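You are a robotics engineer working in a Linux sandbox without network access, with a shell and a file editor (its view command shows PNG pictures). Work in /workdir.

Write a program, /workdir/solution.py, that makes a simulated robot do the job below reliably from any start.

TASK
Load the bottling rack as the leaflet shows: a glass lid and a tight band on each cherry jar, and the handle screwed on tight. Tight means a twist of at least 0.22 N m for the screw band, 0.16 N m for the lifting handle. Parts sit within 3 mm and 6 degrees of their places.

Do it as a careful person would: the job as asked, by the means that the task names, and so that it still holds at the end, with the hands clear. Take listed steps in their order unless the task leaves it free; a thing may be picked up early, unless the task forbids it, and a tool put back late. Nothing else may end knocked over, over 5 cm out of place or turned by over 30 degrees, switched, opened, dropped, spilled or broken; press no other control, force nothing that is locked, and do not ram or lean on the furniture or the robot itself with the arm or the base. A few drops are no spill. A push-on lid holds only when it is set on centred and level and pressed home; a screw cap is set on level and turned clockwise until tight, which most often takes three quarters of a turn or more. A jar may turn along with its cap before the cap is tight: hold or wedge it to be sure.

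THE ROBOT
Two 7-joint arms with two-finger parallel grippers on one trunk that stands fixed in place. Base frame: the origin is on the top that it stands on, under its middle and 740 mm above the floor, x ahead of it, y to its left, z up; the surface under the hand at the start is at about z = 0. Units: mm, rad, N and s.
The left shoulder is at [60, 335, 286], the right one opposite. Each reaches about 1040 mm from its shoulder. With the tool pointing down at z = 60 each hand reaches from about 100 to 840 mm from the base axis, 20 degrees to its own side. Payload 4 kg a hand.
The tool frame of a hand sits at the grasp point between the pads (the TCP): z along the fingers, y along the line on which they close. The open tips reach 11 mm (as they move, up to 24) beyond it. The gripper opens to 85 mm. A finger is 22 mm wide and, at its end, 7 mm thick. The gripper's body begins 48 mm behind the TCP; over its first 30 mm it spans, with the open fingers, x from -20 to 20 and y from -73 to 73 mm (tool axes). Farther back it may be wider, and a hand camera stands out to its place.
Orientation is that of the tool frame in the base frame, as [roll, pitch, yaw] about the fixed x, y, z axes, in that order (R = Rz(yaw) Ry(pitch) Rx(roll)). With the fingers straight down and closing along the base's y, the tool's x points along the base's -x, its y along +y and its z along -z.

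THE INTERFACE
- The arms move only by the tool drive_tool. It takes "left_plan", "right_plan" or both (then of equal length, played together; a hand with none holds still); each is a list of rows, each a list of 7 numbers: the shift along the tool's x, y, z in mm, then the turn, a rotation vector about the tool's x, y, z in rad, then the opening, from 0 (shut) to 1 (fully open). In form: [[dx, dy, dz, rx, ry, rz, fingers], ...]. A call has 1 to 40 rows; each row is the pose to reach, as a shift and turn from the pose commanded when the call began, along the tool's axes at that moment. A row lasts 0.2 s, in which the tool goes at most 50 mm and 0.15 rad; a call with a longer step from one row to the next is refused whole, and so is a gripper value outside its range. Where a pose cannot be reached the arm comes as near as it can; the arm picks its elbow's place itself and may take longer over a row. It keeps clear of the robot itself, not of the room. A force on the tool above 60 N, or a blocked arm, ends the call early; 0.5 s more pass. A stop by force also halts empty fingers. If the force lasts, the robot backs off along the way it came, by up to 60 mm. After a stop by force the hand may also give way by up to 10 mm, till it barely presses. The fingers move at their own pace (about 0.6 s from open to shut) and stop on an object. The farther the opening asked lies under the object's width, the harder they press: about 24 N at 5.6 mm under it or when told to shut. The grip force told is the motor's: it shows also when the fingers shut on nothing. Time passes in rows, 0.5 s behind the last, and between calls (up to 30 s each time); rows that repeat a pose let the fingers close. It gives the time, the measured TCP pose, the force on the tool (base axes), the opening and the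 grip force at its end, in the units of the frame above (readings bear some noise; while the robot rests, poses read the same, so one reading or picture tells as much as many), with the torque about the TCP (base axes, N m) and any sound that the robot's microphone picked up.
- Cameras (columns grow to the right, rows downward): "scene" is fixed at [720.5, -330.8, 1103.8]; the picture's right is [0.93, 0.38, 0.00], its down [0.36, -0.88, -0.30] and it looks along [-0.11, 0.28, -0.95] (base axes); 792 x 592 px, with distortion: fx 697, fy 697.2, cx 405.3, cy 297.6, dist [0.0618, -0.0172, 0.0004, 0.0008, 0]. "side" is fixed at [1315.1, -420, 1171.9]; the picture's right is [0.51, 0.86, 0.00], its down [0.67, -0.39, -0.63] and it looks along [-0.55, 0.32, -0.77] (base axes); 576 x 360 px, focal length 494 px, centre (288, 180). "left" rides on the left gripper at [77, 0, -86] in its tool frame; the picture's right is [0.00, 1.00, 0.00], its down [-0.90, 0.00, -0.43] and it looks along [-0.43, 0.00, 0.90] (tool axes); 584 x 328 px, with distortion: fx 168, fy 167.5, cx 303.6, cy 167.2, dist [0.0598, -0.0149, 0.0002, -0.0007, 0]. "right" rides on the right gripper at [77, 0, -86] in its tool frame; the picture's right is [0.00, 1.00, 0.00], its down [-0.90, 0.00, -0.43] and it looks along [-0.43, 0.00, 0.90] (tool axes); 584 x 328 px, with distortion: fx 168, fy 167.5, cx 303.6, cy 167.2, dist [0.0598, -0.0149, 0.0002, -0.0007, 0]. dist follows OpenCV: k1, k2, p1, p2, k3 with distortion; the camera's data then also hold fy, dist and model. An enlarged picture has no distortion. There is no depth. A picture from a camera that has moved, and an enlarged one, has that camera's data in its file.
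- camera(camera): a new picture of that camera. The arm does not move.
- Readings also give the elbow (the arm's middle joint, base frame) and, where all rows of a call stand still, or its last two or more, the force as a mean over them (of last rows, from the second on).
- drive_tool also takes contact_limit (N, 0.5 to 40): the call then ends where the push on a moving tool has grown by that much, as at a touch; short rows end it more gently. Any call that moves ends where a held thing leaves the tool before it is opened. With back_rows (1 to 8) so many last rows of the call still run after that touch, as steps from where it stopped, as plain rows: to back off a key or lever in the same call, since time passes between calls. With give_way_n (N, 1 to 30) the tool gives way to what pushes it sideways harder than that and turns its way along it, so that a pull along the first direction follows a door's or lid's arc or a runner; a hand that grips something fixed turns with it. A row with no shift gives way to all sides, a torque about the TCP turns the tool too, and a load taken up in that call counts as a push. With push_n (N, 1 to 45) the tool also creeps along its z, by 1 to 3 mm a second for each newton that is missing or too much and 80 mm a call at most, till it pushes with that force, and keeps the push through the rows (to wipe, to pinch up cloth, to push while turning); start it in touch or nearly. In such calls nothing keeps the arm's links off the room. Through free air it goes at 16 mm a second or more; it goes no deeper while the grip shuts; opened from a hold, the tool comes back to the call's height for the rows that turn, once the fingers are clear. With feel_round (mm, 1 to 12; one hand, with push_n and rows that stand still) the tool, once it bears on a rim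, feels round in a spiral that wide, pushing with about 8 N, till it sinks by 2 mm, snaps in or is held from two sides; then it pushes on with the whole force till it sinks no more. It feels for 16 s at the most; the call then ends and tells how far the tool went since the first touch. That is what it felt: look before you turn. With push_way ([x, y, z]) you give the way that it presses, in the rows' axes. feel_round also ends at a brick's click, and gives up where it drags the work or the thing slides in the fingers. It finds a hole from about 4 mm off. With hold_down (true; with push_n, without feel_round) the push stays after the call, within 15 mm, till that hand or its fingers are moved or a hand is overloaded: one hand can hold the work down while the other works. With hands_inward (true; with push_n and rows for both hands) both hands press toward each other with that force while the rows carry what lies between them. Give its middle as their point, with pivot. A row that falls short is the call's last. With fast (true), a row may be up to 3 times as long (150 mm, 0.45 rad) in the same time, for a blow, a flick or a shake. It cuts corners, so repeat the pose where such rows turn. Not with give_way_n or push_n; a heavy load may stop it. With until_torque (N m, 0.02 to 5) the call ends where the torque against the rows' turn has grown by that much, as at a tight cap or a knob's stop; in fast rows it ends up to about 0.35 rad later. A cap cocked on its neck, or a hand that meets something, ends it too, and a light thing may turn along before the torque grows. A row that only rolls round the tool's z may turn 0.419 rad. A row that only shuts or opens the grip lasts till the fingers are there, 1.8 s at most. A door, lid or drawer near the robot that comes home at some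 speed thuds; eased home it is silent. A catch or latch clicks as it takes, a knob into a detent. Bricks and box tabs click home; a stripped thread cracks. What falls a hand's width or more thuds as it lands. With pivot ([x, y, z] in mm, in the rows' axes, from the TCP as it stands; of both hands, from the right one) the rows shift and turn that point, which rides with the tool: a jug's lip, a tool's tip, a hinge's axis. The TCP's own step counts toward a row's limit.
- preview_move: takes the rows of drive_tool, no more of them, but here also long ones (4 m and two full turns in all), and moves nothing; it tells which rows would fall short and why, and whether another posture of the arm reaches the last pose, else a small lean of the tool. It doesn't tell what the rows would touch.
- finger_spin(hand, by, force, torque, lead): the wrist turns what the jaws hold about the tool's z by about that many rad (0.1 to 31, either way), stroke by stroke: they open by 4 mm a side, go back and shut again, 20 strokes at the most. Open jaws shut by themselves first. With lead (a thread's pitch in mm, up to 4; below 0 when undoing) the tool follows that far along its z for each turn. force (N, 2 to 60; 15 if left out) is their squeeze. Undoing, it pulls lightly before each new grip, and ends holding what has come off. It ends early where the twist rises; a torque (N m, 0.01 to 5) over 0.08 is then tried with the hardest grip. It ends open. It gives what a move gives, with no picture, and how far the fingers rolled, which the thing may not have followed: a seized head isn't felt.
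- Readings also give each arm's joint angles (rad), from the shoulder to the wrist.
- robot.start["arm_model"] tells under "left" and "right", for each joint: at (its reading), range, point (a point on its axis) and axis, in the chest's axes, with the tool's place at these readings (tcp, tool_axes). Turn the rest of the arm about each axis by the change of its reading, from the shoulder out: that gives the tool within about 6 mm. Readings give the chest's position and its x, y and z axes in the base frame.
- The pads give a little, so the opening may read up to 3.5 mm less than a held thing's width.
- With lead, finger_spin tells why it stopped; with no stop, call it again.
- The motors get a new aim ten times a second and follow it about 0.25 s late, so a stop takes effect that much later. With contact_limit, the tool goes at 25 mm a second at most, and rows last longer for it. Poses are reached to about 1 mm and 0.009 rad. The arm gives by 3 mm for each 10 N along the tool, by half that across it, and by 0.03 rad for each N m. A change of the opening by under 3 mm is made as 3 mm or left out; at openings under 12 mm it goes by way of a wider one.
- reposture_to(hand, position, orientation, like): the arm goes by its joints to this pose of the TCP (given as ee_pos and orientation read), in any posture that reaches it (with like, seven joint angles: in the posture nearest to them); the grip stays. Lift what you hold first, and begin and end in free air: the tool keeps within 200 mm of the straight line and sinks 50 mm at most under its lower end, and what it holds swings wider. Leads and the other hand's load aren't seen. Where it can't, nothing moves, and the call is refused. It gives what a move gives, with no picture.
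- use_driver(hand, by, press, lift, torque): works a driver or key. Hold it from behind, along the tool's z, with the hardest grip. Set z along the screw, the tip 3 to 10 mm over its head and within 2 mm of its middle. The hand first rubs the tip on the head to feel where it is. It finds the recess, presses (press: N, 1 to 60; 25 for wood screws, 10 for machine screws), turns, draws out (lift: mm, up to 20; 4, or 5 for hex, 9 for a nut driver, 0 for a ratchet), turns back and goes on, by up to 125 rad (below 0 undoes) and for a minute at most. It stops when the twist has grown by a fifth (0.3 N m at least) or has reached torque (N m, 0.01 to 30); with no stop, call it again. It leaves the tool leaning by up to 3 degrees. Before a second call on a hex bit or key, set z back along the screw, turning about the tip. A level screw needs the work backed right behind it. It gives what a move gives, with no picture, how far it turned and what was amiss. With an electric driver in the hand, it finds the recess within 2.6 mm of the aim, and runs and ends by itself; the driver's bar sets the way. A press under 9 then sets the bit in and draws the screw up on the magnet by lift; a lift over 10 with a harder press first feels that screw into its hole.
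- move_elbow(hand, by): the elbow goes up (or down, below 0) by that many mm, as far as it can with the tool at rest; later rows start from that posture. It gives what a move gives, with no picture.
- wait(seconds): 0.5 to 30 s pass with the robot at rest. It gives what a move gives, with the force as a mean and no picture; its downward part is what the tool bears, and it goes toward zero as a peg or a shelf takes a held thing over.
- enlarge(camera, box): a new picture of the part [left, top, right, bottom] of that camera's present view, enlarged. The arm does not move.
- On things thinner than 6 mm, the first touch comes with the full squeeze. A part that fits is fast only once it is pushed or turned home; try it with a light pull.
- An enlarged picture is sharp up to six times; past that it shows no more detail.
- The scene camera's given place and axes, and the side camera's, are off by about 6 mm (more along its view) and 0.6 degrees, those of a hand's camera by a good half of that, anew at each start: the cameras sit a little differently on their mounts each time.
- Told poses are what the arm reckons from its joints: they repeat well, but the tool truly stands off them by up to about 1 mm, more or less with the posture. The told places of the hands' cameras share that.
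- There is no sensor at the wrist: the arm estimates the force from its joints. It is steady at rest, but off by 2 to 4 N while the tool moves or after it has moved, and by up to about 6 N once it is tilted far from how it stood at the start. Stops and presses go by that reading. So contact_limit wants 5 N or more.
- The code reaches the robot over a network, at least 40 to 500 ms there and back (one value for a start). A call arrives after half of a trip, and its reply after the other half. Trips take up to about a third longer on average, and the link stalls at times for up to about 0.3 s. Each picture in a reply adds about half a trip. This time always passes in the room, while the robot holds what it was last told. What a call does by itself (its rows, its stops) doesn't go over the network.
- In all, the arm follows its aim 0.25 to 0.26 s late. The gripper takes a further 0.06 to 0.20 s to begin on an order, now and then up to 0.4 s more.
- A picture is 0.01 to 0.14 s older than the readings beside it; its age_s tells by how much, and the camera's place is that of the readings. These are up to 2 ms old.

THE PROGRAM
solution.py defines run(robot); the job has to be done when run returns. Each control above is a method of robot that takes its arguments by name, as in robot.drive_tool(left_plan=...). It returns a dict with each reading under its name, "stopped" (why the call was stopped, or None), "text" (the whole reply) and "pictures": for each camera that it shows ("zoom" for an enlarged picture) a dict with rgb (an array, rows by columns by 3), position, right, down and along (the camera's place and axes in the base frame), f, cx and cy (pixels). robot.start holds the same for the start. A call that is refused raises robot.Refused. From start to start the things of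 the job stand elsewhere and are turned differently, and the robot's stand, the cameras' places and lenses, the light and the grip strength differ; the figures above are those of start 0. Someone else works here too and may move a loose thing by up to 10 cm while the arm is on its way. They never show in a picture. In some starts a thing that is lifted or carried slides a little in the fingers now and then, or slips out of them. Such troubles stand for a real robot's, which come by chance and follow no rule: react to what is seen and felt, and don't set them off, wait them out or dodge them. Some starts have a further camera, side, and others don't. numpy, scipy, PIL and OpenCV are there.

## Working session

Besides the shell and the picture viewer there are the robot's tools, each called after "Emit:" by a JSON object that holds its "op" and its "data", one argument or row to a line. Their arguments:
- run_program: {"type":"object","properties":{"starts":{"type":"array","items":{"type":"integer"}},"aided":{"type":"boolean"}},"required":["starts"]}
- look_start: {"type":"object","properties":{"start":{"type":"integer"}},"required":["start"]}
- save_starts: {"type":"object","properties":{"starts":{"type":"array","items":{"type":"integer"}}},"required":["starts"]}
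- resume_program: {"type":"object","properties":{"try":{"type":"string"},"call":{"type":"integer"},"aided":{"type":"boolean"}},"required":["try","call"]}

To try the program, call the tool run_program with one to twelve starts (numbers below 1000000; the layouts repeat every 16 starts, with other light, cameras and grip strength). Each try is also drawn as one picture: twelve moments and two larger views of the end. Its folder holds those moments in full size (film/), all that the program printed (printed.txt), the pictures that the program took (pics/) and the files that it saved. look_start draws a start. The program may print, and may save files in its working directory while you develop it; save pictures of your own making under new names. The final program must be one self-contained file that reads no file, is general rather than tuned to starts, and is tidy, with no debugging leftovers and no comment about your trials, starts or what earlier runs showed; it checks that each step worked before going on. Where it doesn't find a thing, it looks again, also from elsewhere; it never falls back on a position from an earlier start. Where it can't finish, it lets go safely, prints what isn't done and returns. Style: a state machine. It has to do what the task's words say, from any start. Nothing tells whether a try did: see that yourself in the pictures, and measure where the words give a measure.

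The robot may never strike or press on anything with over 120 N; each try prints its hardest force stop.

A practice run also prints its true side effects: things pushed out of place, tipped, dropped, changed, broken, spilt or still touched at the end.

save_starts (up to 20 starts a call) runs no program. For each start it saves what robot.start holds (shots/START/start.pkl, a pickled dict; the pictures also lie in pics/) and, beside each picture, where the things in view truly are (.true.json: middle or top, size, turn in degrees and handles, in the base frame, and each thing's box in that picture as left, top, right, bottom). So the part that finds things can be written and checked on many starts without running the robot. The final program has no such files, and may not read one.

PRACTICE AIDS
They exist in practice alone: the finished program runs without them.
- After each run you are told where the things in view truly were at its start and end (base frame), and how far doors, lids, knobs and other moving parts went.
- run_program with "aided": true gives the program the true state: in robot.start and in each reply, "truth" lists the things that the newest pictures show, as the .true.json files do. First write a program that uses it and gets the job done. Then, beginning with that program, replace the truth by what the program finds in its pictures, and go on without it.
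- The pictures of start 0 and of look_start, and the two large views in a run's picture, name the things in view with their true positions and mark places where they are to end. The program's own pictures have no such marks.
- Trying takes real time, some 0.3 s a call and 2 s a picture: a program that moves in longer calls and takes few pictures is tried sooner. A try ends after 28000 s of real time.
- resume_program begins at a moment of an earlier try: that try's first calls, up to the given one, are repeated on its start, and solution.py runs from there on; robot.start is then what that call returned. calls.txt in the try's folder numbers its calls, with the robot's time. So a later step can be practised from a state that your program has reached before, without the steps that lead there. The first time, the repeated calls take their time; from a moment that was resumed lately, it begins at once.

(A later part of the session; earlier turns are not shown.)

```bash
cd /workdir && cat src/a_base.py src/c_motion.py
```

```text
"""Loads the bottling rack: four jars, a glass lid and a tight band on each, then the handle.

Lengths are in mm and angles in rad. A pose is a 4 x 4 matrix in the base frame. The frame of
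a thing sits in the middle of its foot, with z up along its axis.
"""
import itertools
from collections import Counter
from copy import copy
from dataclasses import dataclass, field, replace
from enum import Enum, auto
from functools import cached_property, lru_cache, partial

import cv2
import numpy as np
from numpy.linalg import inv, norm
from scipy.spatial import ConvexHull
from scipy.spatial.transform import Rotation


class Setback(Exception):
    """A step did not go as planned."""


# ------------------------------------------------------------------------------- poses

TAU = 2 * np.pi
UP = np.array([0.0, 0.0, 1.0])
FLIP = np.diag([1.0, -1.0, -1.0, 1.0])


def shift(x=0.0, y=0.0, z=0.0):
    pose = np.eye(4)
    pose[:3, 3] = x, y, z
    return pose


def turn(x=0.0, y=0.0, z=0.0):
    """The pose of a rotation vector."""
    pose = np.eye(4)
    pose[:3, :3] = cv2.Rodrigues(np.array([x, y, z], float))[0]
    return pose


def rotation_vector(pose):
    return cv2.Rodrigues(np.ascontiguousarray(pose[:3, :3]))[0].ravel()


def carried(pose, points):
    """Points of the pose's frame, in the outer frame."""
    return np.asarray(points, float) @ pose[:3, :3].T + pose[:3, 3]


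def wrapped(angle, period=TAU):
    return (angle + period / 2) % period - period / 2


def lean(pose):
    """The rotation vector that tips the vertical into the line of the pose's z axis."""
    x, y, z = pose[:3, 2] * (1 if pose[2, 2] >= 0 else -1)
    side = np.hypot(x, y)
    return np.array([-y, x, 0.0]) * (np.arctan2(side, z) / side if side > 1e-9 else 1.0)


def tilt(pose):
    """The angle between the pose's z axis and the outer frame's."""
    return np.arccos(np.clip(pose[2, 2], -1, 1))


def heading(pose):
    """The compass direction of the pose's x axis, with its lean taken out."""
    x, y, _ = turn(*-lean(pose))[:3, :3] @ pose[:3, 0]
    return np.arctan2(y, x)


def upright(position, angle=0.0):
    return shift(*position) @ turn(z=angle)


def apart(a, b):
    """The level distance of two poses."""
    return norm(a[:2, 3] - b[:2, 3])


def ring(radius, z, count=16, start=0.0):
    angles = start + np.arange(count) * TAU / count
    return np.c_[radius * np.cos(angles), radius * np.sin(angles), np.full(count, float(z))]


def corners(x, y, z):
    return np.array(list(itertools.product(x, y, z)), float)


def spread(items, cost, count, alike):
    """The cheapest items, no two of them alike."""
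    chosen = []
    for item in sorted(items, key=cost):
        if len(chosen) < count and not any(alike(item, other) for other in chosen):
            chosen.append(item)
    return chosen


# ------------------------------------------------------------------------------- things

@dataclass(frozen=True)
class Kind:
    name: str
    radius: float      # of the footprint
    height: float
    width: float       # between the pads
    sides: int         # the number of headings from which it is grasped
    entry: float = 0   # height of its foot over the rack's foot where it first meets its seat,
    seat: float = 0    # where it is set on,
    home: float = 0    # and where it ends
    pitch: float = 0   # of its thread
    sag: float = 0     # how far it may slide down between the pads and still be held

    @property
    def round(self):
        return self.sides > 6

    @property
    def count(self):
        return len(POCKETS) if self in LAYERS else 1


JAR = Kind("jar", 29, 72, 50, 6, entry=24, seat=7, home=7, sag=26)
LID = Kind("lid", 21.5, 14, 43, 24, entry=79, seat=73, home=73)
BAND = Kind("band", 26, 21, 52, 24, entry=87, seat=76, home=68, pitch=5.0, sag=4)
HANDLE = Kind("handle", 34, 120, 18, 2, entry=24, seat=17, home=12, pitch=1.25, sag=14)
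RACK = Kind("rack", 106, 24, 8, 2)
BOARD = Kind("board", 398, 10, 0, 2)
LEAFLET = Kind("leaflet", 231, 265, 0, 1)

FLAT = np.radians(3.5)
TOPPLED = np.radians(40)
LAYERS = (JAR, LID, BAND)
PARTS = LAYERS + (HANDLE,)
POCKETS = ((43, 43), (-43, 43), (-43, -43), (43, -43))
STUD = len(POCKETS)
PLACES = POCKETS + ((0, 0),)
BOARD_HALF = np.array([370.0, 145.0])
RACK_FEET = corners((-70, 70), (-70, 70), (0,))
LEAFLET_HALF = np.array([210.0, 96.5])
LEAFLET_SLOPE = np.array([0.0, 153.0, LEAFLET.height])


@dataclass(eq=False)
class Thing:
    """A thing in a pose; its load are the things that ride on it, in its frame."""
    kind: Kind
    pose: np.ndarray
    load: tuple = None

    def solids(self):
        """Convex point sets that enclose the thing."""
        return [carried(self.pose, points) for points in outline(self.kind)]


@lru_cache(None)
def outline(kind):
    if kind is HANDLE:
        return [corners((-34, 34), (-9, 9), (102, 120)), np.r_[ring(9, 0), ring(9, 102)]]
    if kind is BOARD:
        return [corners(*np.outer(BOARD_HALF, (-1, 1)), (0, kind.height))]
    if kind is LEAFLET:
        length, depth = LEAFLET_HALF + 5
        return [corners((-length, length), (share * LEAFLET_SLOPE[1] - depth, depth),
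                        (0, kind.height * (share + 0.04))) for share in np.arange(0, 1, 0.04)]
    if kind is RACK:
        parts = [corners((-80, 80), (-80, 80), (0, 7)), ring(9, 12), ring(4, 24)]
        for x, y in POCKETS:
            rims = np.stack([ring(29.5, 23, 6), ring(33.5, 23, 6)], 1) + (x, y, 0)
            parts += [np.r_[rims[k - 1], rims[k]] for k in range(6)]
        return parts
    if kind is JAR:
        return [np.r_[ring(29, 0, 6), ring(29, 55, 6)], np.r_[ring(20, 55), ring(20, 72)]]
    return [np.r_[ring(kind.radius, 0), ring(kind.radius, kind.height)]]


@dataclass
class World:
    """What is believed to be where."""
    board: Thing = None
    leaflet: Thing = None
    rack: Thing = None
    loose: list = field(default_factory=list)
    stacks: list = field(default_factory=lambda: [[] for _ in PLACES])
    slack: int = None   # the place of a band or handle that is set on but not yet tight

    def seat(self, place, height):
        return self.rack.pose @ shift(*PLACES[place], height)

    def load(self):
        """The things that are on the rack, where they belong in its frame."""
        return tuple(Thing(kind, shift(*PLACES[place], kind.home))
                     for place, stack in enumerate(self.stacks) for kind in stack)

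    def fitted(self, but=None):
        """The things that are on the rack, but for those at one place."""
        return [Thing(kind, self.seat(place, kind.home))
                for place, stack in enumerate(self.stacks) if place != but for kind in stack]

    def fixtures(self):
        return [thing for thing in (self.board, self.leaflet, self.rack) if thing]

    def things(self):
        return self.fixtures() + self.loose + self.fitted()

    def missing(self, kind):
        """How many parts of a kind are neither on the rack nor known to lie about."""
        known = [thing.kind for thing in self.loose + list(self.load())].count(kind)
        return max(kind.count - known, 0)

    @property
    def lacks_parts(self):
        return any(map(self.missing, PARTS))

    def inside_board(self, points):
        """How far points lie inside the board's edge; below 0 outside."""
        return (BOARD_HALF - np.abs(carried(inv(self.board.pose), points)[..., :2])).min(axis=-1)

    def inside_rack(self, points):
        return 80 - np.abs(carried(inv(self.rack.pose), points)[..., :2]).max(axis=-1)

    def is_in_range(self, point):
        """Whether a point lies near the board and ahead of the robot's trunk."""
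        return self.inside_board(point) > -300 and point[0] > 50

    def ground(self, points, margin=0.0):
        """The height of the table or the board, taken as wider by a margin."""
        return BOARD.height * (self.inside_board(points) > -margin)

    def is_flat(self, rack):
        """Whether a rack in a pose has all its feet on the board, or lies wholly beside it."""
        return tilt(rack) < np.radians(2) and (
            self.inside_board(carried(rack, RACK_FEET)).min() > 0
            or self.inside_board(carried(rack, RACK_FEET * 8 / 7)).max() < 0)

    def settled(self, rack, leaning):
        """The pose of a rack, brought down on the ground."""
        feet = carried(rack, RACK_FEET)
        if leaning:
            return shift(z=(self.ground(feet) - feet[:, 2]).max()) @ rack
        return upright((*rack[:2, 3], self.ground(rack[:3, 3])), heading(rack))

    def places_for(self, kind):
        """The places of the rack that are ready for a kind of part."""
        if kind is HANDLE:
            return [] if self.stacks[STUD] else [STUD]
        return [place for place in range(STUD) if len(self.stacks[place]) == LAYERS.index(kind)]

    def put(self, kind, place):
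        """Note a part as set on at a place of the rack."""
        self.stacks[place].append(kind)
        if kind.pitch:
            self.slack = place

    def next_kind(self):
        """The kind of part that the leaflet asks for next."""
        return next((kind for kind in PARTS if self.places_for(kind)), None)


# ------------------------------------------------------------------------------- free space

FULL_OPENING = 85.0


def finger_reach(width):
    """How far the finger tips stand out beyond the TCP at an opening."""
    return np.sqrt(57.15 ** 2 - (width / 2 - 5.7) ** 2) - 32.75


def hand_boxes(width):
    """Fingers, links and camera as boxes (x range, y range, z range) in the tool frame."""
    half, tip = width / 2, finger_reach(width)
    span = max(67, half + 32.5)
    fingers = [((-11, 11), (half, half + 7.5), (tip - 38, tip)),
               ((-11, 11), (half, half + 13.5), (tip - 42, tip - 7)),
               ((-14, 14), (half, half + 29), (tip - 60, tip - 40))]
    return fingers + [(x, (-y[1], -y[0]), z) for x, y, z in fingers] + [
        ((-20, 20), (-span, span), (-95, -40)), ((-56, -30), (-18, 18), (-123, -80)),
        ((62, 100), (-14, 14), (-120, -80)), ((38, 82), (-46, 46), (-190, -130))]


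@lru_cache(None)
def hand_cloud(width):
    """Points on the hand's surface in the tool frame, densest at the finger tips."""
    clouds = [ring(39 if z > -150 else 48, z, 20) for z in range(-85, -360, -22)]
    for box in hand_boxes(width):
        spacing = 5 if box[2][1] > 0 else 12 if box[2][0] > -130 else 30
        points = corners(*(np.linspace(a, b, int((b - a) / spacing) + 2) for a, b in box))
        clouds.append(points[(points[:, :, None] == np.array(box)).any(axis=(1, 2))])
    return np.concatenate(clouds)


@lru_cache(None)
def thing_cloud(kind):
    """Points on the outside of a thing, in its frame."""
    points = np.concatenate(outline(kind))
    if kind is RACK:
        edge = np.linspace(-80, 80, 17)
        points = np.r_[corners(edge, (-80, 80), (0,)), corners((-80, 80), edge, (0,))]
    return np.r_[points, ring(min(kind.radius, kind.width / 2), 0)]


class Terrain:
    """The height of whatever stands at each place of the table."""
    CELL = 2.0
    ORIGIN = np.array([-250.0, -850.0])
    SHAPE = (700, 850)
    TRUNK = ((0, 0, 55), (60, 330, 55), (60, -330, 55))

    def __init__(self, things):
        grid = np.zeros(self.SHAPE, np.float32)
        solids = [solid for thing in things for solid in thing.solids()]
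        solids += [ring(radius, 330) + (x, y, 0) for x, y, radius in self.TRUNK]
        for solid in sorted(solids, key=lambda points: points[:, 2].max()):
            cells = np.rint((solid[:, :2] - self.ORIGIN) / self.CELL).astype(np.int32)
            cv2.fillConvexPoly(grid, cv2.convexHull(cells[:, ::-1].copy()), solid[:, 2].max())
        self.grids = {0: grid}

    def gap(self, points, margin):
        """The least height of points (..., n, 3) over all that stands within the margin."""
        if margin not in self.grids:
            size = 2 * int(margin / self.CELL) + 1
            disc = cv2.getStructuringElement(cv2.MORPH_ELLIPSE, (size, size))
            self.grids[margin] = cv2.dilate(self.grids[0], disc)
        cells = np.rint((points[..., :2] - self.ORIGIN) / self.CELL).astype(int)
        cells = np.clip(cells, 0, np.array(self.SHAPE) - 1)
        return (points[..., 2] - self.grids[margin][cells[..., 0], cells[..., 1]]).min(axis=-1)

    def height(self, point, margin):
        """The height of the tallest thing within the margin of a point."""
        return point[2] - self.gap(point[None], margin)

    def crowding(self, cloud, poses):
        """A cost for how close the cloud comes to the things; infinite where it meets one."""
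        points = np.concatenate([carried(pose, cloud) for pose in poses])
        for margin, cost in ((14, 0.0), (8, 0.5), (4, 2.0), (0, 5.0)):
            if self.gap(points, margin) > 1:
                return cost
        return np.inf

    def routes(self, arm, cloud, start, goal, roll, gap, step, floor):
        """Paths from start to goal over or round the things: a low one, and one farther out."""
        a, b = start[:3, 3], goal[:3, 3]
        length = apart(start, goal)
        leans = lean(start), lean(goal)
        count = int(max(length / step, (abs(roll) + norm(leans[1] - leans[0])) / 0.13)) + 2
        shares = np.linspace(0, 1, 2 * count + 1)
        turns = np.array([turn(*(leans[0] + share * (leans[1] - leans[0])))
                          @ turn(z=heading(start) + share * roll) @ FLIP for share in shares])
        clouds = cloud @ turns[:, :3, :3].transpose(0, 2, 1)
        aside = np.cross(UP, b - a) / max(length, 1)
        ways = []
        for bow in (0, -40, 40, -80, 80, -140, 140):
            if abs(bow) > 0.6 * length:
                continue
            points = a + np.outer(shares, b - a) + np.outer(bow * np.sin(np.pi * shares), aside)
            points[:, 2] = max(min(a[2], b[2]), floor)
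            points[:, 2] += np.maximum(gap - self.gap(clouds + points[:, None], 14), 0)
            points[:, 2] = np.maximum(points[:, 2], arm.lowest(points, turns[:, :3, 2]))
            points[[0, -1], 2] = np.maximum(points[[0, -1], 2], (a[2], b[2]))
            run = np.r_[0, np.cumsum(norm(np.diff(points[:, :2], axis=0), axis=1))]
            away = np.maximum(np.abs(run - run[:, None]) - 15, 0)
            z = (points[:, 2] - away).max(axis=1)
            points[:, 2] = np.minimum(np.maximum.accumulate(z),
                                      np.maximum.accumulate(z[::-1])[::-1])
            strides = norm(np.diff(np.r_[[a], points, [b]], axis=0), axis=1)
            heights = np.r_[points[:, 2], b[2]] - min(a[2], b[2])
            ways.append((strides @ (1 + heights / 40), points))
        lowest = min(ways, key=lambda way: way[0])[1]
        outer = max(ways, key=lambda way: norm((way[1][count] - arm.shoulder)[:2]))[1]
        for points in (lowest,) if outer is lowest else (lowest, outer):
            turns[:, :3, 3] = points
            yield [turns[0].copy(), *turns[::2].copy(), goal]


def in_steps(start, path, step, swing=0.14):
    """The path with poses put in between, so that no stride is longer than asked."""
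    poses = []
    for a, b in zip([start, *path], path):
        stride, spin = b[:3, 3] - a[:3, 3], rotation_vector(inv(a) @ b)
        count = int(max(norm(stride) / step, norm(spin) / swing)) + 1
        poses += [shift(*stride * k / count) @ a @ turn(*spin * k / count)
                  for k in range(1, count + 1)]
    return poses


def as_rows(start, poses, opening):
    """Rows for the tool drive; their rotation vectors run on smoothly past half a turn."""
    rows, last = [], np.zeros(3)
    for move in inv(start) @ np.array(poses):
        spin = rotation_vector(move)
        last = min(spin, spin * (1 - TAU / max(norm(spin), 1e-9)) if spin.any() else spin,
                   key=lambda option: norm(option - last))
        rows.append([float(value) for value in (*move[:3, 3], *last, opening)])
    return rows


# ------------------------------------------------------------------------------- arms

class Link:
    """Calls the robot and keeps its newest readings."""

    def __init__(self, robot):
        self.robot = robot
        self.readings = dict(robot.start)

    def call(self, name, **arguments):
        try:
            reply = getattr(self.robot, name)(**arguments)
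        except self.robot.Refused as refusal:
            raise Setback(f"{name} was refused: {refusal}") from refusal
        self.readings.update(reply)
        return reply


class Arm:
    """One arm with its hand: its kinematics and its basic moves."""
    REST = np.array([-0.6, 0.03, 0.0, 1.66, 0.0, 1.45, 0.0])
    WRIST = 309.5

    def __init__(self, link, side):
        self.link, self.side = link, side
        start = link.robot.start
        model = {key: np.array(value) for key, value in start["arm_model"][side].items()}
        self.chest = shift(*start["chest position"])
        self.chest[:3, :3] = np.array(start["chest axes"]).T
        self.tool = shift(*model["tcp"])
        self.tool[:3, :3] = model["tool_axes"].T
        self.zero, self.limits = model["at"], model["range"]
        self.axes, self.pivots = model["axis"], model["point"]
        self.cross = np.array([np.cross(np.eye(3), axis) for axis in self.axes])
        self.shoulder = carried(self.chest, self.pivots[1])
        self.roll_sign = np.sign(self.axes[6] @ self.tool[:3, 2])
        self.rest = self.forward(self.REST)[0]
        self.resting = False
        self.opening = min(self.width / FULL_OPENING, 1.0)

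    def reading(self, name):
        return np.array(self.link.readings[f"{self.side}_{name}"], float)

    @property
    def pose(self):
        pose = shift(*self.reading("ee_pos"))
        pose[:3, :3] = Rotation.from_euler("xyz", self.reading("orientation")).as_matrix()
        return pose

    @property
    def joints(self):
        return self.reading("joint angles")

    @property
    def width(self):
        return float(self.reading("grip_width"))

    @property
    def twist(self):
        """The torque against a clockwise turn of the tool, in N m."""
        return -self.reading("ft_torque") @ self.pose[:3, 2]

    @property
    def cramped(self):
        """Whether the elbow has swung far round or the wrist is near to flipping over."""
        joints = self.joints
        return not self.resting and (abs(joints[4]) > 1.3 or joints[5] < 0.35)

    def forward(self, joints):
        """The tool's pose, and each joint's axis and pivot."""
        angles = (joints - self.zero)[:, None, None]
        links = np.tile(np.eye(4), (7, 1, 1))
        links[:, :3, :3] += np.sin(angles) * self.cross
        links[:, :3, :3] += (1 - np.cos(angles)) * (self.cross @ self.cross)
        links[:, :3, 3] = self.pivots - np.einsum("kij,kj->ki", links[:, :3, :3], self.pivots)
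        frames = np.array(list(itertools.accumulate([self.chest, *links], np.matmul))[1:])
        axes = np.einsum("kij,kj->ki", frames[:, :3, :3], self.axes)
        pivots = np.einsum("kij,kj->ki", frames[:, :3, :3], self.pivots) + frames[:, :3, 3]
        return frames[-1] @ self.tool, axes, pivots

    def solids(self):
        """Convex point sets that enclose the arm with its hand."""
        pivots = self.forward(self.joints)[2]
        spine = [(*self.shoulder[:2], 0), *pivots[[1, 3, 5]], carried(self.pose, (0, 0, -30))]
        ball = np.r_[ring(72, 0, 8), ring(42, 58, 4), ring(42, -58, 4)]
        return [np.r_[ball + a, ball + b] for a, b in zip(spine, spine[1:])]

    def follow(self, joints, path):
        """The joint angles after a path, or None if it leads to a limit or a bad posture."""
        for goal in in_steps(self.forward(joints)[0], path, 50):
            before = joints
            for _ in range(8):
                pose, axes, pivots = self.forward(joints)
                error = np.r_[(goal[:3, 3] - pose[:3, 3]) / 1000,
                              0.3 * rotation_vector(goal[:3, :3] @ pose[:3, :3].T)]
                if norm(error) < 1e-3:
                    break
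                slope = np.r_[np.cross(axes, pose[:3, 3] - pivots).T / 1000, 0.3 * axes.T]
                joints = joints + slope.T @ np.linalg.solve(
                    slope @ slope.T + 1e-4 * np.eye(6), error)
            else:
                return None
            room = np.minimum(joints - self.limits[:, 0], self.limits[:, 1] - joints)
            if (room.min() < 0.1 or joints[1] < -0.3 or pivots[3, 2] < 330
                    or np.abs(joints - before).max() > 0.6):
                return None
        return joints

    def strain(self, *poses):
        """A cost for poses near the ends of the arm's reach; infinite beyond them."""
        spans = [norm(carried(pose, (0, 0, -self.WRIST)) - self.shoulder) for pose in poses]
        if max(spans) > 718 or min(spans) < 282:
            return np.inf
        return (max(0, max(spans) - 660) / 40) ** 2 + (max(0, 400 - min(spans)) / 60) ** 2

    def lowest(self, points, axes):
        """The least heights of the TCP over points at which the wrist clears the shoulder."""
        level = norm((points - self.WRIST * axes - self.shoulder)[:, :2], axis=1)
        rise = np.sqrt(np.maximum(295 ** 2 - level ** 2, 0))
        return np.where(rise > 0, self.shoulder[2] + rise + self.WRIST * axes[:, 2], 0)

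    def roll_between(self, joints, start, goal):
        """The change of heading from start to goal that keeps the last joint in its range."""
        bearings = [np.arctan2(*(pose[:2, 3] - self.shoulder[:2])[::-1]) for pose in (start, goal)]
        swing = wrapped(bearings[1] - bearings[0])
        wound = -self.roll_sign * joints[6]
        return wrapped(wound + heading(goal) - heading(start) - swing) - wound + swing

    def can_follow(self, path):
        """Whether the robot itself finds the whole path in reach."""
        poses = in_steps(self.pose, path, 60, 0.4)
        picks = np.unique(np.linspace(0, len(poses) - 1, 40).round().astype(int))
        rows = as_rows(self.pose, [poses[k] for k in picks], self.opening)
        reply = self.link.call("preview_move", **{f"{self.side}_plan": rows})
        return "fall short" not in reply["text"]

    def drive(self, rows, **options):
        """Play rows; gives the reason if they were stopped."""
        self.resting = False
        return self.link.call("drive_tool", **{f"{self.side}_plan": rows}, **options)["stopped"]

    def move(self, path, step=45, opening=None):
        """Go along a path through free air."""
        if opening is not None:
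            self.opening = min(opening / FULL_OPENING, 1.0)
        poses = in_steps(self.pose, path, step) + [path[-1]]
        while poses:
            rows = as_rows(self.pose, poses[:40], self.opening)
            rows = list(itertools.takewhile(lambda r: norm(r[3:6]) < 2.95, rows))
            stopped = self.drive(rows)
            if stopped:
                raise Setback(f"the {self.side} arm was stopped: {stopped}")
            if norm(self.pose[:3, 3] - poses[len(rows) - 1][:3, 3]) > 10:
                raise Setback(f"the {self.side} arm fell short")
            del poses[:len(rows)]

    def feel_to(self, goal, limit):
        """Go slowly toward a pose till a touch; gives the distance that is left."""
        poses = in_steps(self.pose, [goal], max(4, norm(goal[:3, 3] - self.pose[:3, 3]) / 35))
        stopped = self.drive(as_rows(self.pose, poses, self.opening), contact_limit=limit)
        if stopped and "as much as was asked" not in stopped:
            raise Setback(f"the {self.side} arm was stopped: {stopped}")
        return norm(goal[:3, 3] - self.pose[:3, 3])

    def grip(self, width):
        """Open the fingers to a width, or shut them."""
        self.opening = min(width / FULL_OPENING, 1.0)
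        self.drive([[0.0] * 6 + [self.opening]] * 2)

    def roll(self, angle, lead=0.0, rate=0.4, **options):
        """Roll about the tool's z, clockwise for a tool that points down, following a thread.

        Gives the angle that the tool rolled and the reason if it was stopped."""
        count = int(abs(angle) / rate) + 1
        before, joint = self.pose, self.joints[6]
        stopped = self.drive([[0.0, 0.0, float(part * lead / TAU), 0.0, 0.0, float(part),
                               self.opening] for part in np.linspace(0, angle, count + 1)[1:]],
                             **options)
        guess = (self.joints[6] - joint) * self.roll_sign * 1.2
        return guess + wrapped(heading(before) - heading(self.pose) - guess), stopped

    def room_to_roll(self, sense):
        """The angle that the tool can roll from here in the sense +1 or -1."""
        joints, pose, angle = self.joints, self.pose, 0.0
        while angle < TAU:
            joints = self.follow(joints, [pose @ turn(z=sense * (angle + 0.2))])
            if joints is None or abs(joints[6]) > 2.8 and joints[6] * sense * self.roll_sign > 0:
                break
            angle += 0.2
        return angle

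    def come_to_rest(self):
        """Go by the joints to the rest posture, unless the arm is near it; only from high up."""
        if np.abs(self.joints - self.REST).max() > 0.4 or apart(self.pose, self.rest) > 30:
            angles = Rotation.from_matrix(self.rest[:3, :3]).as_euler("xyz")
            self.link.call("reposture_to", hand=self.side, position=self.rest[:3, 3].tolist(),
                           orientation=angles.tolist(), like=self.REST.tolist())
        self.resting = True
```

```bash
cd /workdir && cat src/b_find.py src/b_eyes.py
```

```text
# ------------------------------------------------------------------------------- finding things

PROPPED = {JAR: (0.17, 0.35), LID: (0.2, 0.4, 0.6), BAND: (0.2, 0.4), RACK: (0.07,)}
LEVEL = (6, 6, 0.01, 0.0001, 0.0001, 0.2)   # the freedom of a thing that lies flat,
SEATED = (2, 2, 1, 0.02, 0.02, 0.05)        # of one that sits on the rack,
LOOSE = (4, 4, 0.5, 0.1, 0.1, 0.2)          # of one that may lean
FREE = (4, 4, 6, 0.15, 0.15, 0.2)           # and of one that may lie anyhow
SCATTER = {JAR: 35, LID: 35, BAND: 35, HANDLE: 70}  # how far round a clue a part is looked for

# The least scores of a thing: where it is expected, anywhere on the table, and in any attitude.
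SURE = {JAR: 0.6, LID: 0.35, BAND: 0.9, HANDLE: 0.62, RACK: 1.0, BOARD: 0.5, LEAFLET: 0.45}
SURE_ANYWHERE = {**SURE, HANDLE: 0.75}
SURE_ANYHOW = {JAR: 0.52, LID: 0.7, BAND: 0.75, HANDLE: 0.62}


def middle(kind, pose):
    return carried(pose, (0, 0, kind.height / 2))


def extent(thing):
    """The radius of the view that a thing needs."""
    return max(thing.kind.radius, thing.kind.height / 2) + (75 if thing.load else 25)


def level_frame(kind, pose):
    """Level axes through a thing's middle, in its own frame."""
    return inv(pose) @ shift(*middle(kind, pose))


def lies_square(pose):
    return abs(wrapped(tilt(pose), np.pi)) < 0.01


def turned_like(kind, pose, model):
    """Of the poses in which a thing looks the same, the one that is nearest to a model."""
    angle = heading(inv(pose) @ model)
    return pose @ turn(z=angle - (0 if kind.round else wrapped(angle, TAU / kind.sides)))


def grid(reach, step):
    """Level shifts within a square."""
    row = step * np.arange(-(reach // step), reach // step + 1)
    return corners(row, row, (0,))


@lru_cache(None)
def underside(kind):
    """Points on which a thing may rest."""
    return {JAR: np.r_[GLASS, hexagon(25, 0), ring(21.5, 72)], HANDLE: np.r_[BAR, SOCKET],
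            LID: lathed((8, 0), (16.5, 0), (21.5, 6), (21.5, 14)), BAND: SKIRT,
            RACK: corners((-70, 70), (-70, 70), (0,))}[kind]


def grounded(kind, pose):
    """A pose moved so that the thing rests on level ground with its middle over the origin."""
    return shift(*-middle(kind, pose)[:2], -carried(pose, underside(kind))[:, 2].min()) @ pose


@lru_cache(None)
def stances(kind):
    """The poses in which a thing may stand on level ground or lean on the board's edge."""
    rolls = {JAR: np.arange(-4, 4) * TAU / 24, HANDLE: np.arange(-9, 9) * TAU / 36,
             RACK: np.arange(-4, 5) * 0.06}.get(kind, (0,))
    leans = [np.zeros(3)] + [way for angle in PROPPED.get(kind, ())
                             for way in ring(angle, 0, max(int(30 * angle) + 1, 6))]
    poses = [turn(*way) @ turn(z=roll) for way in leans for roll in rolls]
    return [grounded(kind, pose) for pose in poses + [FLIP] * kind.round]


@lru_cache(None)
def attitudes(kind):
    """Poses that cover all the ways in which a part may lie, with its middle at the origin."""
    step, rolls = {JAR: (np.pi / 12, 4), HANDLE: (np.pi / 18, 6)}.get(kind, (np.pi / 18, 1))
    return [turn(z=way) @ turn(x=angle) @ turn(z=roll) @ shift(z=-kind.height / 2)
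            for angle in np.arange(0, np.pi + 0.01 if kind.round else 2, step)
            for way in np.linspace(0, TAU, int(TAU * abs(np.sin(angle)) / step) + 2)[1:]
            for roll in np.arange(rolls) * TAU / 12]


def best_of(findings, count=None):
    """The best of pairs of a score and a pose, or a list of so many best ones."""
    ranked = sorted(findings, key=lambda finding: -finding[0])
    return ranked[:count] if count else ranked[0] if ranked else (0.0, None)


def find_leaflet(picture):
    """The leaflet is the largest patch of print in a levelled picture."""
    front, guesses = np.cross(PAGE[1] - PAGE[0], LEAFLET_SLOPE), []
    for row, column in peaks(blurred(print_density(picture.rgb), 40), 1, 10):
        spot = picture.point(complex(column, row), LEAFLET.height / 2)
        for angle in np.arange(0, TAU, 0.06):
            pose = shift(*spot[:2]) @ turn(z=angle) @ shift(y=-PAGE[:, 1].mean())
            if (carried(inv(pose), picture.eye) - PAGE[0]) @ front > 0:
                guesses.append(slid_over(picture, Thing(LEAFLET, pose), grid(120, 6), 6))
    return best_of([fitted([picture], Thing(LEAFLET, pose), LEVEL, shift(), 12)
                    for _, pose in best_of(guesses, 6)])


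def find_board(picture):
    """The board is less yellow than what lies round it in a levelled picture."""
    grey = replace(picture, rgb=greyness(picture.rgb))
    small, findings = grey.reduced(2), []
    for pose in likenesses(small, BOARD, [turn(z=a) for a in np.arange(0, np.pi, 0.03)], 20):
        lines = carried(pose, dashes(rectangle(BOARD_HALF, BOARD.height), 8))
        across = 10 * np.cross(lines[:, 1] - lines[:, 0], UP)
        inner, outer = lines[:, 0] - across, lines[:, 0] + across
        shown = small.shows(inner) & small.shows(outer)
        inner, outer = (sampled(small.rgb, small.pixels(side))[0, :, 0] for side in (inner, outer))
        steps = np.clip((inner / (outer + 1) - 1) / 0.17, 0, 1)
        findings.append((steps @ shown / np.sqrt(len(lines) * max(shown.sum(), 1)), pose))
    return best_of([(score, fitted([grey], Thing(BOARD, pose), LEVEL, shift(), 8)[1])
                    for score, pose in best_of(findings, 1)])


def find_in_hand(picture, kind, tool, hold):
    """The match and pose of a held thing, which may have slid or swung between the pads.

    The handle may also have rolled about its bar."""
    pads, expected = tool @ shift(z=finger_reach(kind.width) - 8), tool @ inv(hold)
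    grip = carried(inv(expected), pads[:3, 3])
    spread = (0.7, 0.3, 0.5, 0.03 if kind is HANDLE else 0.005, 0.015, 0.01)

    def discounted(score, pose):
        slide = carried(pose, grip) - pads[:3, 3]
        unlikely = (0.03 * norm(slide[:2]) + 0.01 * abs(slide[2]) + 0.03 * max(slide[2], 0)
                    + 0.7 * tilt(inv(expected) @ pose))
        return score / (1 + unlikely), pose

    def best_fit(guesses):
        return best_of([
            discounted(*fitted([picture], Thing(kind, pose), spread, inv(pose) @ pads, 0.6))
            for _, pose in best_of([discounted(*guess) for guess in guesses], 6)])

    creeps = corners(np.arange(-3, 3.1, 0.6), (0,), (0,)) @ tool[:3, :3].T
    sags = np.arange(-1.5, max(kind.sag + 4, 14), 0.75)
    creeps = (creeps - np.outer(sags, UP)[:, None]).reshape(-1, 3)
    slides = corners(np.arange(-9, 9.1, 0.9), (0,), np.arange(-3, sags[-1], 1.2)) @ tool[:3, :3].T
    guesses = []
    for start in [expected] + [expected @ turn(z=TAU / 6)] * (kind is JAR):
        guesses += [slid_over(picture, Thing(kind, start), part, 0.4)
                    for part in np.array_split(creeps, len(sags) // 5)]
        guesses += [slid_over(picture, Thing(kind, pads @ turn(y=swing) @ inv(pads) @ start),
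                              slides, 0.5) for swing in np.arange(-0.45, 0.46, 0.03)]
    score, pose = best_fit(guesses)
    if kind is not HANDLE:
        return score, pose
    rolls = corners(np.arange(-20, 21) * 0.0125, np.arange(-6, 7) * 0.02, (0,))
    return best_fit([slid_over(picture, Thing(kind, pose @ CROSSING @ turn(*roll) @ inv(CROSSING)),
                               slides / 2.5, 0.5) for roll in rolls])


def wrong_side(picture, kind, pose):
    """How much speaks against the side that a lid shows: its seal looks paler through the glass."""
    if kind is not LID:
        return 0.0
    colours = [sampled(picture.rgb, picture.pixels(carried(pose, ring(radius, 7.5, 24))))[0] + 1
               for radius in (19.2, 8)]
    seal, glass = (np.median(np.log(colour[:, 0] / colour[:, 2])) for colour in colours)
    return np.clip((seal - glass - 0.7) * np.sign(carried(inv(pose), picture.eye)[2]), 0, 0.4)


def tumbled(first, second, kind, point, shifts, blur):
    """Likely poses of a part that lies anyhow, at one of the shifts from a point."""
    guesses = []
    for score, pose in best_of([slid_over(first, Thing(kind, shift(*point) @ way), shifts, blur)
                                for way in attitudes(kind)], 60):
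        ray = middle(kind, pose) - first.eye
        depths = np.outer(np.arange(-36, 37, 3), ray / norm(ray))[:, None] + grid(2, 2)
        more, pose = slid_over(second, Thing(kind, pose), depths.reshape(-1, 3), blur)
        guesses.append((score + more, pose))
    return [pose for _, pose in best_of(guesses, 14)]


class Finder:
    """Finds things that rest on the table, the board or the rack."""

    def __init__(self, world):
        self.world = world

    def doubt(self, kind, pose):
        """How much speaks against a thing resting in a pose: it sinks in, floats or would tip."""
        world, points = self.world, carried(pose, underside(kind))
        if TOPPLED < tilt(pose) < np.pi - TOPPLED or (
                kind is not RACK and world.rack and world.inside_rack(points).max() > 0):
            return 0.05
        sunk = (world.ground(points, -4) - points[:, 2]).max()
        afloat = (points[:, 2] - world.ground(points, 4)).min()
        doubt = 0.02 * np.clip(max(sunk, afloat) - 1.5, 0, 10)
        if lies_square(pose):
            return doubt
        straddles = world.ground(points, 4).max() > world.ground(points, -4).min()
        return doubt + (0.03 if straddles else 0.2)

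    def score(self, pictures, thing):
        """How much speaks for a thing in its pose."""
        sightings = [Sighting(picture, thing) for picture in pictures]
        return np.mean([sighting.match() + sighting.closure()
                        - wrong_side(sighting.picture, thing.kind, thing.pose)
                        for sighting in sightings]) - self.doubt(thing.kind, thing.pose)

    def levels(self, point, reach, square):
        """The heights of the ground on which a thing near a point may rest."""
        inside = self.world.inside_board(point)
        if not square:
            return [0.0] if inside < 45 else [BOARD.height]
        return [0.0] * int(inside < reach - 8) + [BOARD.height] * int(inside > -reach - 8)

    def near(self, picture, guess, reach):
        """The score and pose of the likeliest thing of a guess's kind within reach of it."""
        kind, point = guess.kind, middle(guess.kind, guess.pose)
        picture = picture.round_about(point, extent(guess) + reach)
        at_edge = abs(self.world.inside_board(point)) < kind.radius + reach + 10
        pixel, shifts, lying, propped = picture.pixels(point), grid(reach, 2.0), [], []
        for stance in stances(kind):
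            square = lies_square(stance)
            for level in self.levels(point, reach, square) if square or at_edge else ():
                spot = picture.point(pixel, level + middle(kind, stance)[2])
                pose = upright((*spot[:2], level), heading(guess.pose)) @ stance
                score, pose = slid_over(picture, replace(guess, pose=pose), shifts, 1.2)
                (lying if square else propped).append((score - self.doubt(kind, pose) / 2, pose))
        loose = best_of(lying, 2) + best_of(propped, 5) + [slid_over(picture, guess, shifts, 1.2)]
        findings = [fitted([picture], replace(guess, pose=pose), spread, level_frame(kind, pose), 2)
                    for guesses, spread in ((best_of(lying, 4), LEVEL), (loose, LOOSE))
                    for _, pose in guesses]
        _, pose = best_of([(match - self.doubt(kind, pose) - wrong_side(picture, kind, pose), pose)
                           for match, pose in findings])
        return self.score([picture], replace(guess, pose=pose)), pose

    def anyhow(self, pictures, kind, point, reach):
        """The score and pose of a part not yet known that lies anyhow near a point in two views."""
        world, things = self.world, self.world.things()
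        known = [middle(kind, thing.pose) for thing in things if thing.kind is kind]
        screened = [picture.behind(things) for picture in pictures]
        standing = Thing(kind, shift(*point[:2], point[2] - kind.height / 2))
        guesses = [self.near(picture, standing, 20)[1] for picture in screened]
        guesses += [world.seat(place, kind.home) for place in world.places_for(kind)
                    if apart(world.seat(place, 0), standing.pose) < 2 * reach]
        for first, second in itertools.permutations(pictures):
            shifts = grid(reach, max(reach / 20, 2.5))
            for other in (other for other in known if abs(other[2] - point[2]) < 40):
                taken = first.point(first.pixels(other), point[2])
                shifts = shifts[norm(point + shifts - taken, axis=1) > 20]
            if len(shifts):
                guesses += tumbled(first, second, kind, point, shifts, max(reach / 28, 1.8))

        def is_new(pose):
            return all(norm(middle(kind, pose) - other) > 0.6 * kind.height for other in known)

        def best(poses):
            return best_of([(self.score(screened, Thing(kind, pose)), pose)
                            for pose in poses if is_new(pose)])

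        score, free = best(fitted(screened, Thing(kind, pose), FREE, level_frame(kind, pose), 4)[1]
                           for pose in guesses)
        if free is None:
            return score, free
        return best([free] + [self.near(picture, Thing(kind, free), 6)[1] for picture in screened])

    def fallen(self, pictures, kind, point):
        """The score and pose of a lost part near a clue; a doubtful find is looked at again."""
        score, pose = self.anyhow(pictures, kind, point, SCATTER[kind])
        if 0.65 < score / SURE_ANYHOW[kind] < 1.4:
            return best_of([(score, pose), self.anyhow(pictures, kind, middle(kind, pose), 20)])
        return score, pose

    def rack(self, picture):
        """The score and pose of the rack in a levelled picture; it keeps its front."""
        known, findings = self.world.rack, []
        turns = [turn(z=angle) for angle in np.arange(0, np.pi, 0.12)]
        guesses = [shift(z=BOARD.height) @ pose @ turn(z=quarter) for quarter in (0, np.pi / 2)
                   for pose in likenesses(picture.reduced(6).blanked(), RACK, turns, 2)]
        for pose in guesses + ([known.pose] if known else []):
            if known and np.cos(heading(pose) - heading(known.pose)) < 0:
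                pose = pose @ turn(z=np.pi)
            findings.append(self.near(picture, Thing(RACK, pose, self.world.load()), 12))
        return best_of(findings)

    def rack_and_mount(self, pictures, rack):
        """Fit the rack and a hand camera's mount to several pictures; gives the worst match.

        The fit starts from the shifts of both that best explain where each picture shows it."""
        world, mount = self.world, pictures[0].mount
        findings = [self.near(picture, rack, 22) for picture in pictures]
        leaning = not world.is_flat(best_of(findings)[1])
        rack.pose = world.settled(best_of(findings)[1], leaning)
        slopes = [np.c_[np.eye(3, 2), -picture.carrier[:3, :3]] for picture in pictures]
< truncated lines 289-313 >
...ting(picture, Thing(kind, pose)).closure(), pose

    def is_open(self, picture, place):
        """Whether the cherries show in the mouth of the jar at a place."""
        world = self.world
        mouth = carried(world.seat(place, LID.home + 6), np.r_[ring(5, 0), ring(11, 0)])
        inside = carried(world.seat(place, JAR.home + 60), np.r_[ring(3, 0), ring(7, 0)])
        red = redness(sampled(picture.rgb, picture.pixels(inside))).mean()
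        return picture.shows(mouth).mean() > 0.8 and red > 0.5

    def sightings(self, picture, kind, fallen=False):
        """Scores and poses of what looks like a part not yet known in a levelled picture."""
        world = self.world
        view = picture.behind(world.fitted() + world.loose)
        small = view.reduced(3).blanked()
        if kind is JAR:
            tops = peaks(blurred(redness(small.rgb), 7) - 0.1, 8, 10)
            poses = [shift(*small.point(complex(column, row), 50)[:2]) for row, column in tops]
        elif kind is HANDLE:
            poses = likenesses(small, kind, stances(kind), 40, sides=6)
        else:
            poses = likenesses(small, kind, [shift()], 16, sides=6)
        if fallen and kind.pitch:
            on_its_side = grounded(kind, turn(x=np.pi / 2))
            poses += likenesses(small, kind, [turn(z=way) @ on_its_side
                                              for way in np.arange(0, TAU, 0.13)], 10, sides=6)
        return best_of([self.near(view, Thing(kind, shift(z=BOARD.height) @ pose), 10)
                        for pose in poses if world.is_in_range(pose[:3, 3])
                        and apart(pose, picture.pose) < 1.4 * picture.eye[2]
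                        and (fallen or world.inside_rack(pose[:3, 3]) < -5)], 50)

    def add_parts(self, picture):
        """Add the parts that a levelled picture shows to the loose things, as far as they lack."""
        world = self.world
        for kind in (JAR, HANDLE, BAND, LID):
            for score, pose in self.sightings(picture, kind) if world.missing(kind) else ():
                if score > SURE_ANYWHERE[kind] and world.missing(kind) and all(
                        norm(middle(kind, pose) - middle(other.kind, other.pose)) > 25
                        for other in world.loose):
                    world.loose.append(Thing(kind, pose))


# ------------------------------------------------------------------------------- cameras

def told_pose(data):
    axes = np.column_stack([data[axis] for axis in ("right", "down", "along")])
    return shift(*data["position"]) @ turn(*rotation_vector(axes))


class Camera:
    """The scene camera, or the one that rides on an arm."""

    def __init__(self, link, arms, arm=None):
        self.link, self.arms, self.arm = link, arms, arm
        self.name = arm.side if arm else "scene"
        self.lens = link.robot.start["pictures"][self.name]
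        self.size = np.array(self.lens["rgb"].shape[1::-1])
        self.mount = Mount(inv(self.carrier) @ told_pose(self.lens))
        self.calibrated = False

    @property
    def carrier(self):
        return self.arm.pose if self.arm else shift()

    def screens(self):
        """The parts of the robot that may be in the way."""
        solids = [solid for arm in self.arms if arm is not self.arm for solid in arm.solids()]
        solids.append(np.r_[ring(50, 0, 8), ring(50, 330, 8)])
        if self.arm:
            boxes = hand_boxes(self.arm.width)[:6]
            solids += [carried(self.arm.pose, corners(*box)) for box in boxes]
        return [planes(solid, 1.0) for solid in solids]

    def enlarged(self, centre, share):
        """A picture of a share of the view round a pixel."""
        half = self.size * np.clip(share, 1 / 6, 1) / 2
        centre = np.clip(centre, half, self.size - half)
        box = np.rint(np.r_[centre - half, centre + half]).astype(int).tolist()
        data = self.link.call("enlarge", camera=self.name, box=box)["pictures"]["zoom"]
        return Picture.of(data, self.carrier, self.mount, self.screens())

    def close_up(self, point, radius):
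        """A picture of what lies within a radius of a point."""
        local = carried(inv(self.carrier @ self.mount.pose), point)
        ray, lens = local[:2] / max(local[2], 1), self.lens
        bend = np.polyval([*lens.get("dist", (0, 0))[1::-1], 1], min(ray @ ray, 2.5))
        return self.enlarged(lens["f"] * bend * ray + (lens["cx"], lens["cy"]),
                             2 * radius * lens["f"] / max(local[2], 1) / self.size[1])

    def overview(self):
        """A sharp, levelled picture of the whole view."""
        return Picture.levelled([self.enlarged(self.size * spot, 0.38)
                                 for spot in itertools.product((0, 0.5, 1), repeat=2)], 2 / 3)


class Eyes:
    """Takes pictures and keeps the belief about the world up to date."""

    def __init__(self, link, arms, world):
        self.world, self.finder = world, Finder(world)
        self.scene = Camera(link, arms)
        self.cameras = {arm: Camera(link, arms, arm) for arm in arms}
        self.overview = None
        self.rack_seen = False
        self.lost = []      # parts that are no longer where they were last believed to be

    @property
    def sees_all(self):
        return self.rack_seen and self.world.leaflet and not self.world.lacks_parts

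    def lose(self, thing):
        if thing in self.world.loose:
            self.world.loose.remove(thing)
            self.lost.append(thing)

    def lose_top(self, place):
        kind = self.world.stacks[place].pop()
        self.lost.append(Thing(kind, self.world.seat(place, kind.home)))
        if self.world.slack == place:
            self.world.slack = None

    def survey(self):
        """Find the things with the scene camera, or see whether they are still in their places."""
        world, known = self.world, self.world.rack is not None
        self.overview, self.rack_seen = self.scene.overview(), False
        self.read(self.overview)
        if self.rack_seen and known:
            picture = self.screened(self.overview)
            for thing in list(world.loose):
                if self.finder.near(picture, thing, 4)[0] < 0.8 * SURE[thing.kind]:
                    self.lose(thing)
            for place, stack in enumerate(world.stacks):
                if stack == [JAR, LID] and self.finder.is_open(picture, place):
                    self.lose_top(place)

    def scan(self, arm):
        """A levelled picture of all that a hand's camera shows."""
        picture = self.cameras[arm].overview()
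        self.read(picture)
        return picture

    def screened(self, picture):
        return picture.behind([self.world.leaflet] if self.world.leaflet else [])

    def read(self, picture):
        """Find the leaflet, the board and the rack in a levelled picture, as far as they lack.

        Once the rack is known, the parts round it are taken from the scene camera's overview."""
        world, known = self.world, self.world.rack is not None

        def sure(kind, score, pose):
            return Thing(kind, pose) if score > SURE[kind] else None

        if not world.leaflet:
            world.leaflet = sure(LEAFLET, *find_leaflet(picture.reduced(3).blanked()))
        picture = self.screened(picture)
        if not world.board:
            world.board = sure(BOARD, *find_board(picture.reduced(3).blanked()))
        if world.board and not self.rack_seen:
            rack = sure(RACK, *self.finder.rack(picture))
            if rack:
                world.rack, self.rack_seen = rack, True
        if world.rack and not known:
            self.finder.add_parts(self.screened(self.overview))

    def end_search(self):
        """Take the scene camera's word for what still lacks, and forget the losses made good."""
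        if self.lost:
            self.finder.add_parts(self.screened(self.overview))
        self.lost = [thing for thing in self.lost if self.world.missing(thing.kind)]

    def clues(self, picture, kind):
        """Points near which a lacking part may lie, the likeliest first."""
        lost = [thing.pose for thing in self.lost[::-1] if thing.kind is kind]
        sightings = self.finder.sightings(self.screened(picture), kind, fallen=bool(lost))
        clues = [(score, middle(kind, pose)) for score, pose in sightings]
        if lost and picture is self.overview:
            clues += [(0 if kind is JAR else SURE[kind] + 0.1,
                       pose[:3, 3] + UP * min(kind.height / 2, 30))
                      for pose in lost + [self.world.seat(STUD, 15)]]
        else:
            clues = [clue for clue in clues if clue[0] > 0.75 * SURE[kind]]
        return [point for _, point in spread(clues, lambda clue: -clue[0], 7,
                                             lambda a, b: norm(a[1] - b[1]) < 22)]

    def examine(self, arm, kind, point, views):
        """Look for a part that may lie anyhow near a point, or sit on the rack.

        Gives whether there were the two views that this takes."""
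        world, radius = self.world, extent(Thing(kind, shift())) + SCATTER[kind]
        pictures = [self.cameras[arm].close_up(point, radius) for _ in itertools.islice(views, 2)]
        if len(pictures) < 2:
            return False
        score, pose = self.finder.fallen(pictures, kind, point)
        homes = [] if score < 0.8 * SURE_ANYHOW[kind] or tilt(pose) > 0.1 else [
            place for place in world.places_for(kind)
            if norm((world.seat(place, (kind.home + kind.seat) / 2) - pose)[:3, 3]) < 6]
        if homes and (kind.pitch or self.seated(arm, kind, homes[0]) is not None):
            world.put(kind, homes[0])
        elif score > SURE_ANYHOW[kind]:
            world.loose.append(Thing(kind, pose))
        return True

    def view(self, arm, point, radius, without=None):
        """A close-up with the things round about for screens, but for one."""
        things = [thing for thing in self.world.things() if thing is not without]
        return self.cameras[arm].close_up(point, radius).behind(
            thing for thing in things if apart(thing.pose, shift(*point)) < thing.kind.radius + 150)

    def calibrate(self, arm, views):
        """Fit the hand's camera and the rack to pictures from several views of the rack."""
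        world, camera = self.world, self.cameras[arm]
        pictures = [camera.close_up(middle(RACK, world.rack.pose), 120).behind(world.loose)
                    for _ in views]
        if len(pictures) < 2:
            raise Setback(f"the {arm.side} arm gets no good views of the rack")
        rack, mount = Thing(RACK, world.rack.pose, world.load()), camera.mount.pose
        if self.finder.rack_and_mount(pictures, rack) < 0.7:
            camera.mount.pose = mount
            raise Setback(f"the {arm.side} hand's camera doesn't find the rack")
        camera.calibrated = True
        if not self.scene.calibrated:
            self.align_scene(rack)
        world.rack.pose = rack.pose

    def align_scene(self, rack):
        """Correct the scene camera by where the rack truly is, and read its overview again."""
        world, picture = self.world, self.overview
        told, offset = picture.pose, shift(*(rack.pose - world.rack.pose)[:2, 3])
        picture.mount.pose = inv(picture.carrier) @ offset @ told
        world.board.pose = offset @ world.board.pose
        small = picture.behind(world.things()).reduced(2)
        for reach in (8, 2):
            adjust([Sighting(picture.behind(world.loose), rack),
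                    Sighting(replace(small, rgb=greyness(small.rgb)), world.board)],
                   [Freedom(picture.mount, (3, 3, 10, 0.003, 0.003, 0.007)),
                    Freedom(world.board, LEVEL)], reach)
        self.scene.mount.pose = picture.pose @ inv(told) @ self.scene.mount.pose
        self.scene.calibrated = True
        if world.leaflet:
            world.leaflet.pose = offset @ world.leaflet.pose
        for thing in world.loose:
            thing.pose = offset @ thing.pose
            score, pose = self.finder.near(picture, thing, 6)
            if score > SURE[thing.kind]:
                thing.pose = pose

    def look_at(self, arm, thing, reach):
        """Correct the pose of a thing before the hand; it keeps the side that it turns to it."""
        kind = thing.kind
        picture = self.view(arm, middle(kind, thing.pose), extent(thing) + reach / 2, without=thing)
        score, pose = self.finder.near(picture, thing, reach)
        if score < (0.8 if tilt(pose) < TOPPLED else 0.55) * SURE[kind]:
            raise Setback(f"the {kind.name} is not where it was")
        thing.pose = turned_like(kind, pose, thing.pose)

    def look_in_hand(self, arm, kind, hold):
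        """The tool's pose in the frame of the thing that it holds, or None."""
        expected = arm.pose @ inv(hold)
        picture = self.cameras[arm].close_up(carried(expected, (0, 0, 0.55 * kind.height)),
                                             extent(Thing(kind, expected)) - 6)
        score, pose = find_in_hand(picture, kind, arm.pose, hold)
        return inv(turned_like(kind, pose, expected)) @ arm.pose if score > 0.25 else None

    def look_at_seat(self, arm, held, place):
        """Where the held part is to be set on: in the rack, or on the jar as it stands there."""
        world, kind = self.world, held.kind
        picture = self.cameras[arm].close_up(world.seat(place, 0.7 * kind.seat)[:3, 3], 100)
        picture = picture.behind([held])
        rack = Thing(RACK, world.rack.pose, world.load())
        _, rack.pose = slid_over(picture, rack, grid(9, 1.5), 1.2)
        match, pose = fitted([picture], rack, (3, 3, 0.01, 0.0001, 0.0001, 0.05), shift(), 2)
        if match < 0.55:
            raise Setback("the rack is not where it was")
        world.rack.pose = pose
        if kind not in (LID, BAND):
            return world.seat(place, kind.seat)
        jar = Thing(JAR, world.seat(place, JAR.home), tuple(
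            Thing(part, shift(z=part.home - JAR.home)) for part in world.stacks[place][1:]))
        match, pose = fitted([picture.behind(world.fitted(but=place))], jar,
                             (0.5, 0.5, 0.01, 0.0001, 0.0001, 0.02), shift(), 1.5)
        if match < 0.25:
            while world.stacks[place]:
                self.lose_top(place)
            raise Setback("the jar is not in its pocket")
        return pose @ shift(z=kind.seat - JAR.home)

    def seated(self, arm, kind, place, play=3.5):
        """The pose of a part that sits squarely at a place of the rack, or None."""
        home = self.world.seat(place, kind.home)
        picture = self.cameras[arm].close_up(middle(kind, home), 75)
        score, pose = self.finder.seated(picture, kind, place)
        error = inv(home) @ pose
        sits = score > SURE[kind] + 0.1 and norm(error[:3, 3]) < play and tilt(error) < 0.1
        return pose if sits else None
```

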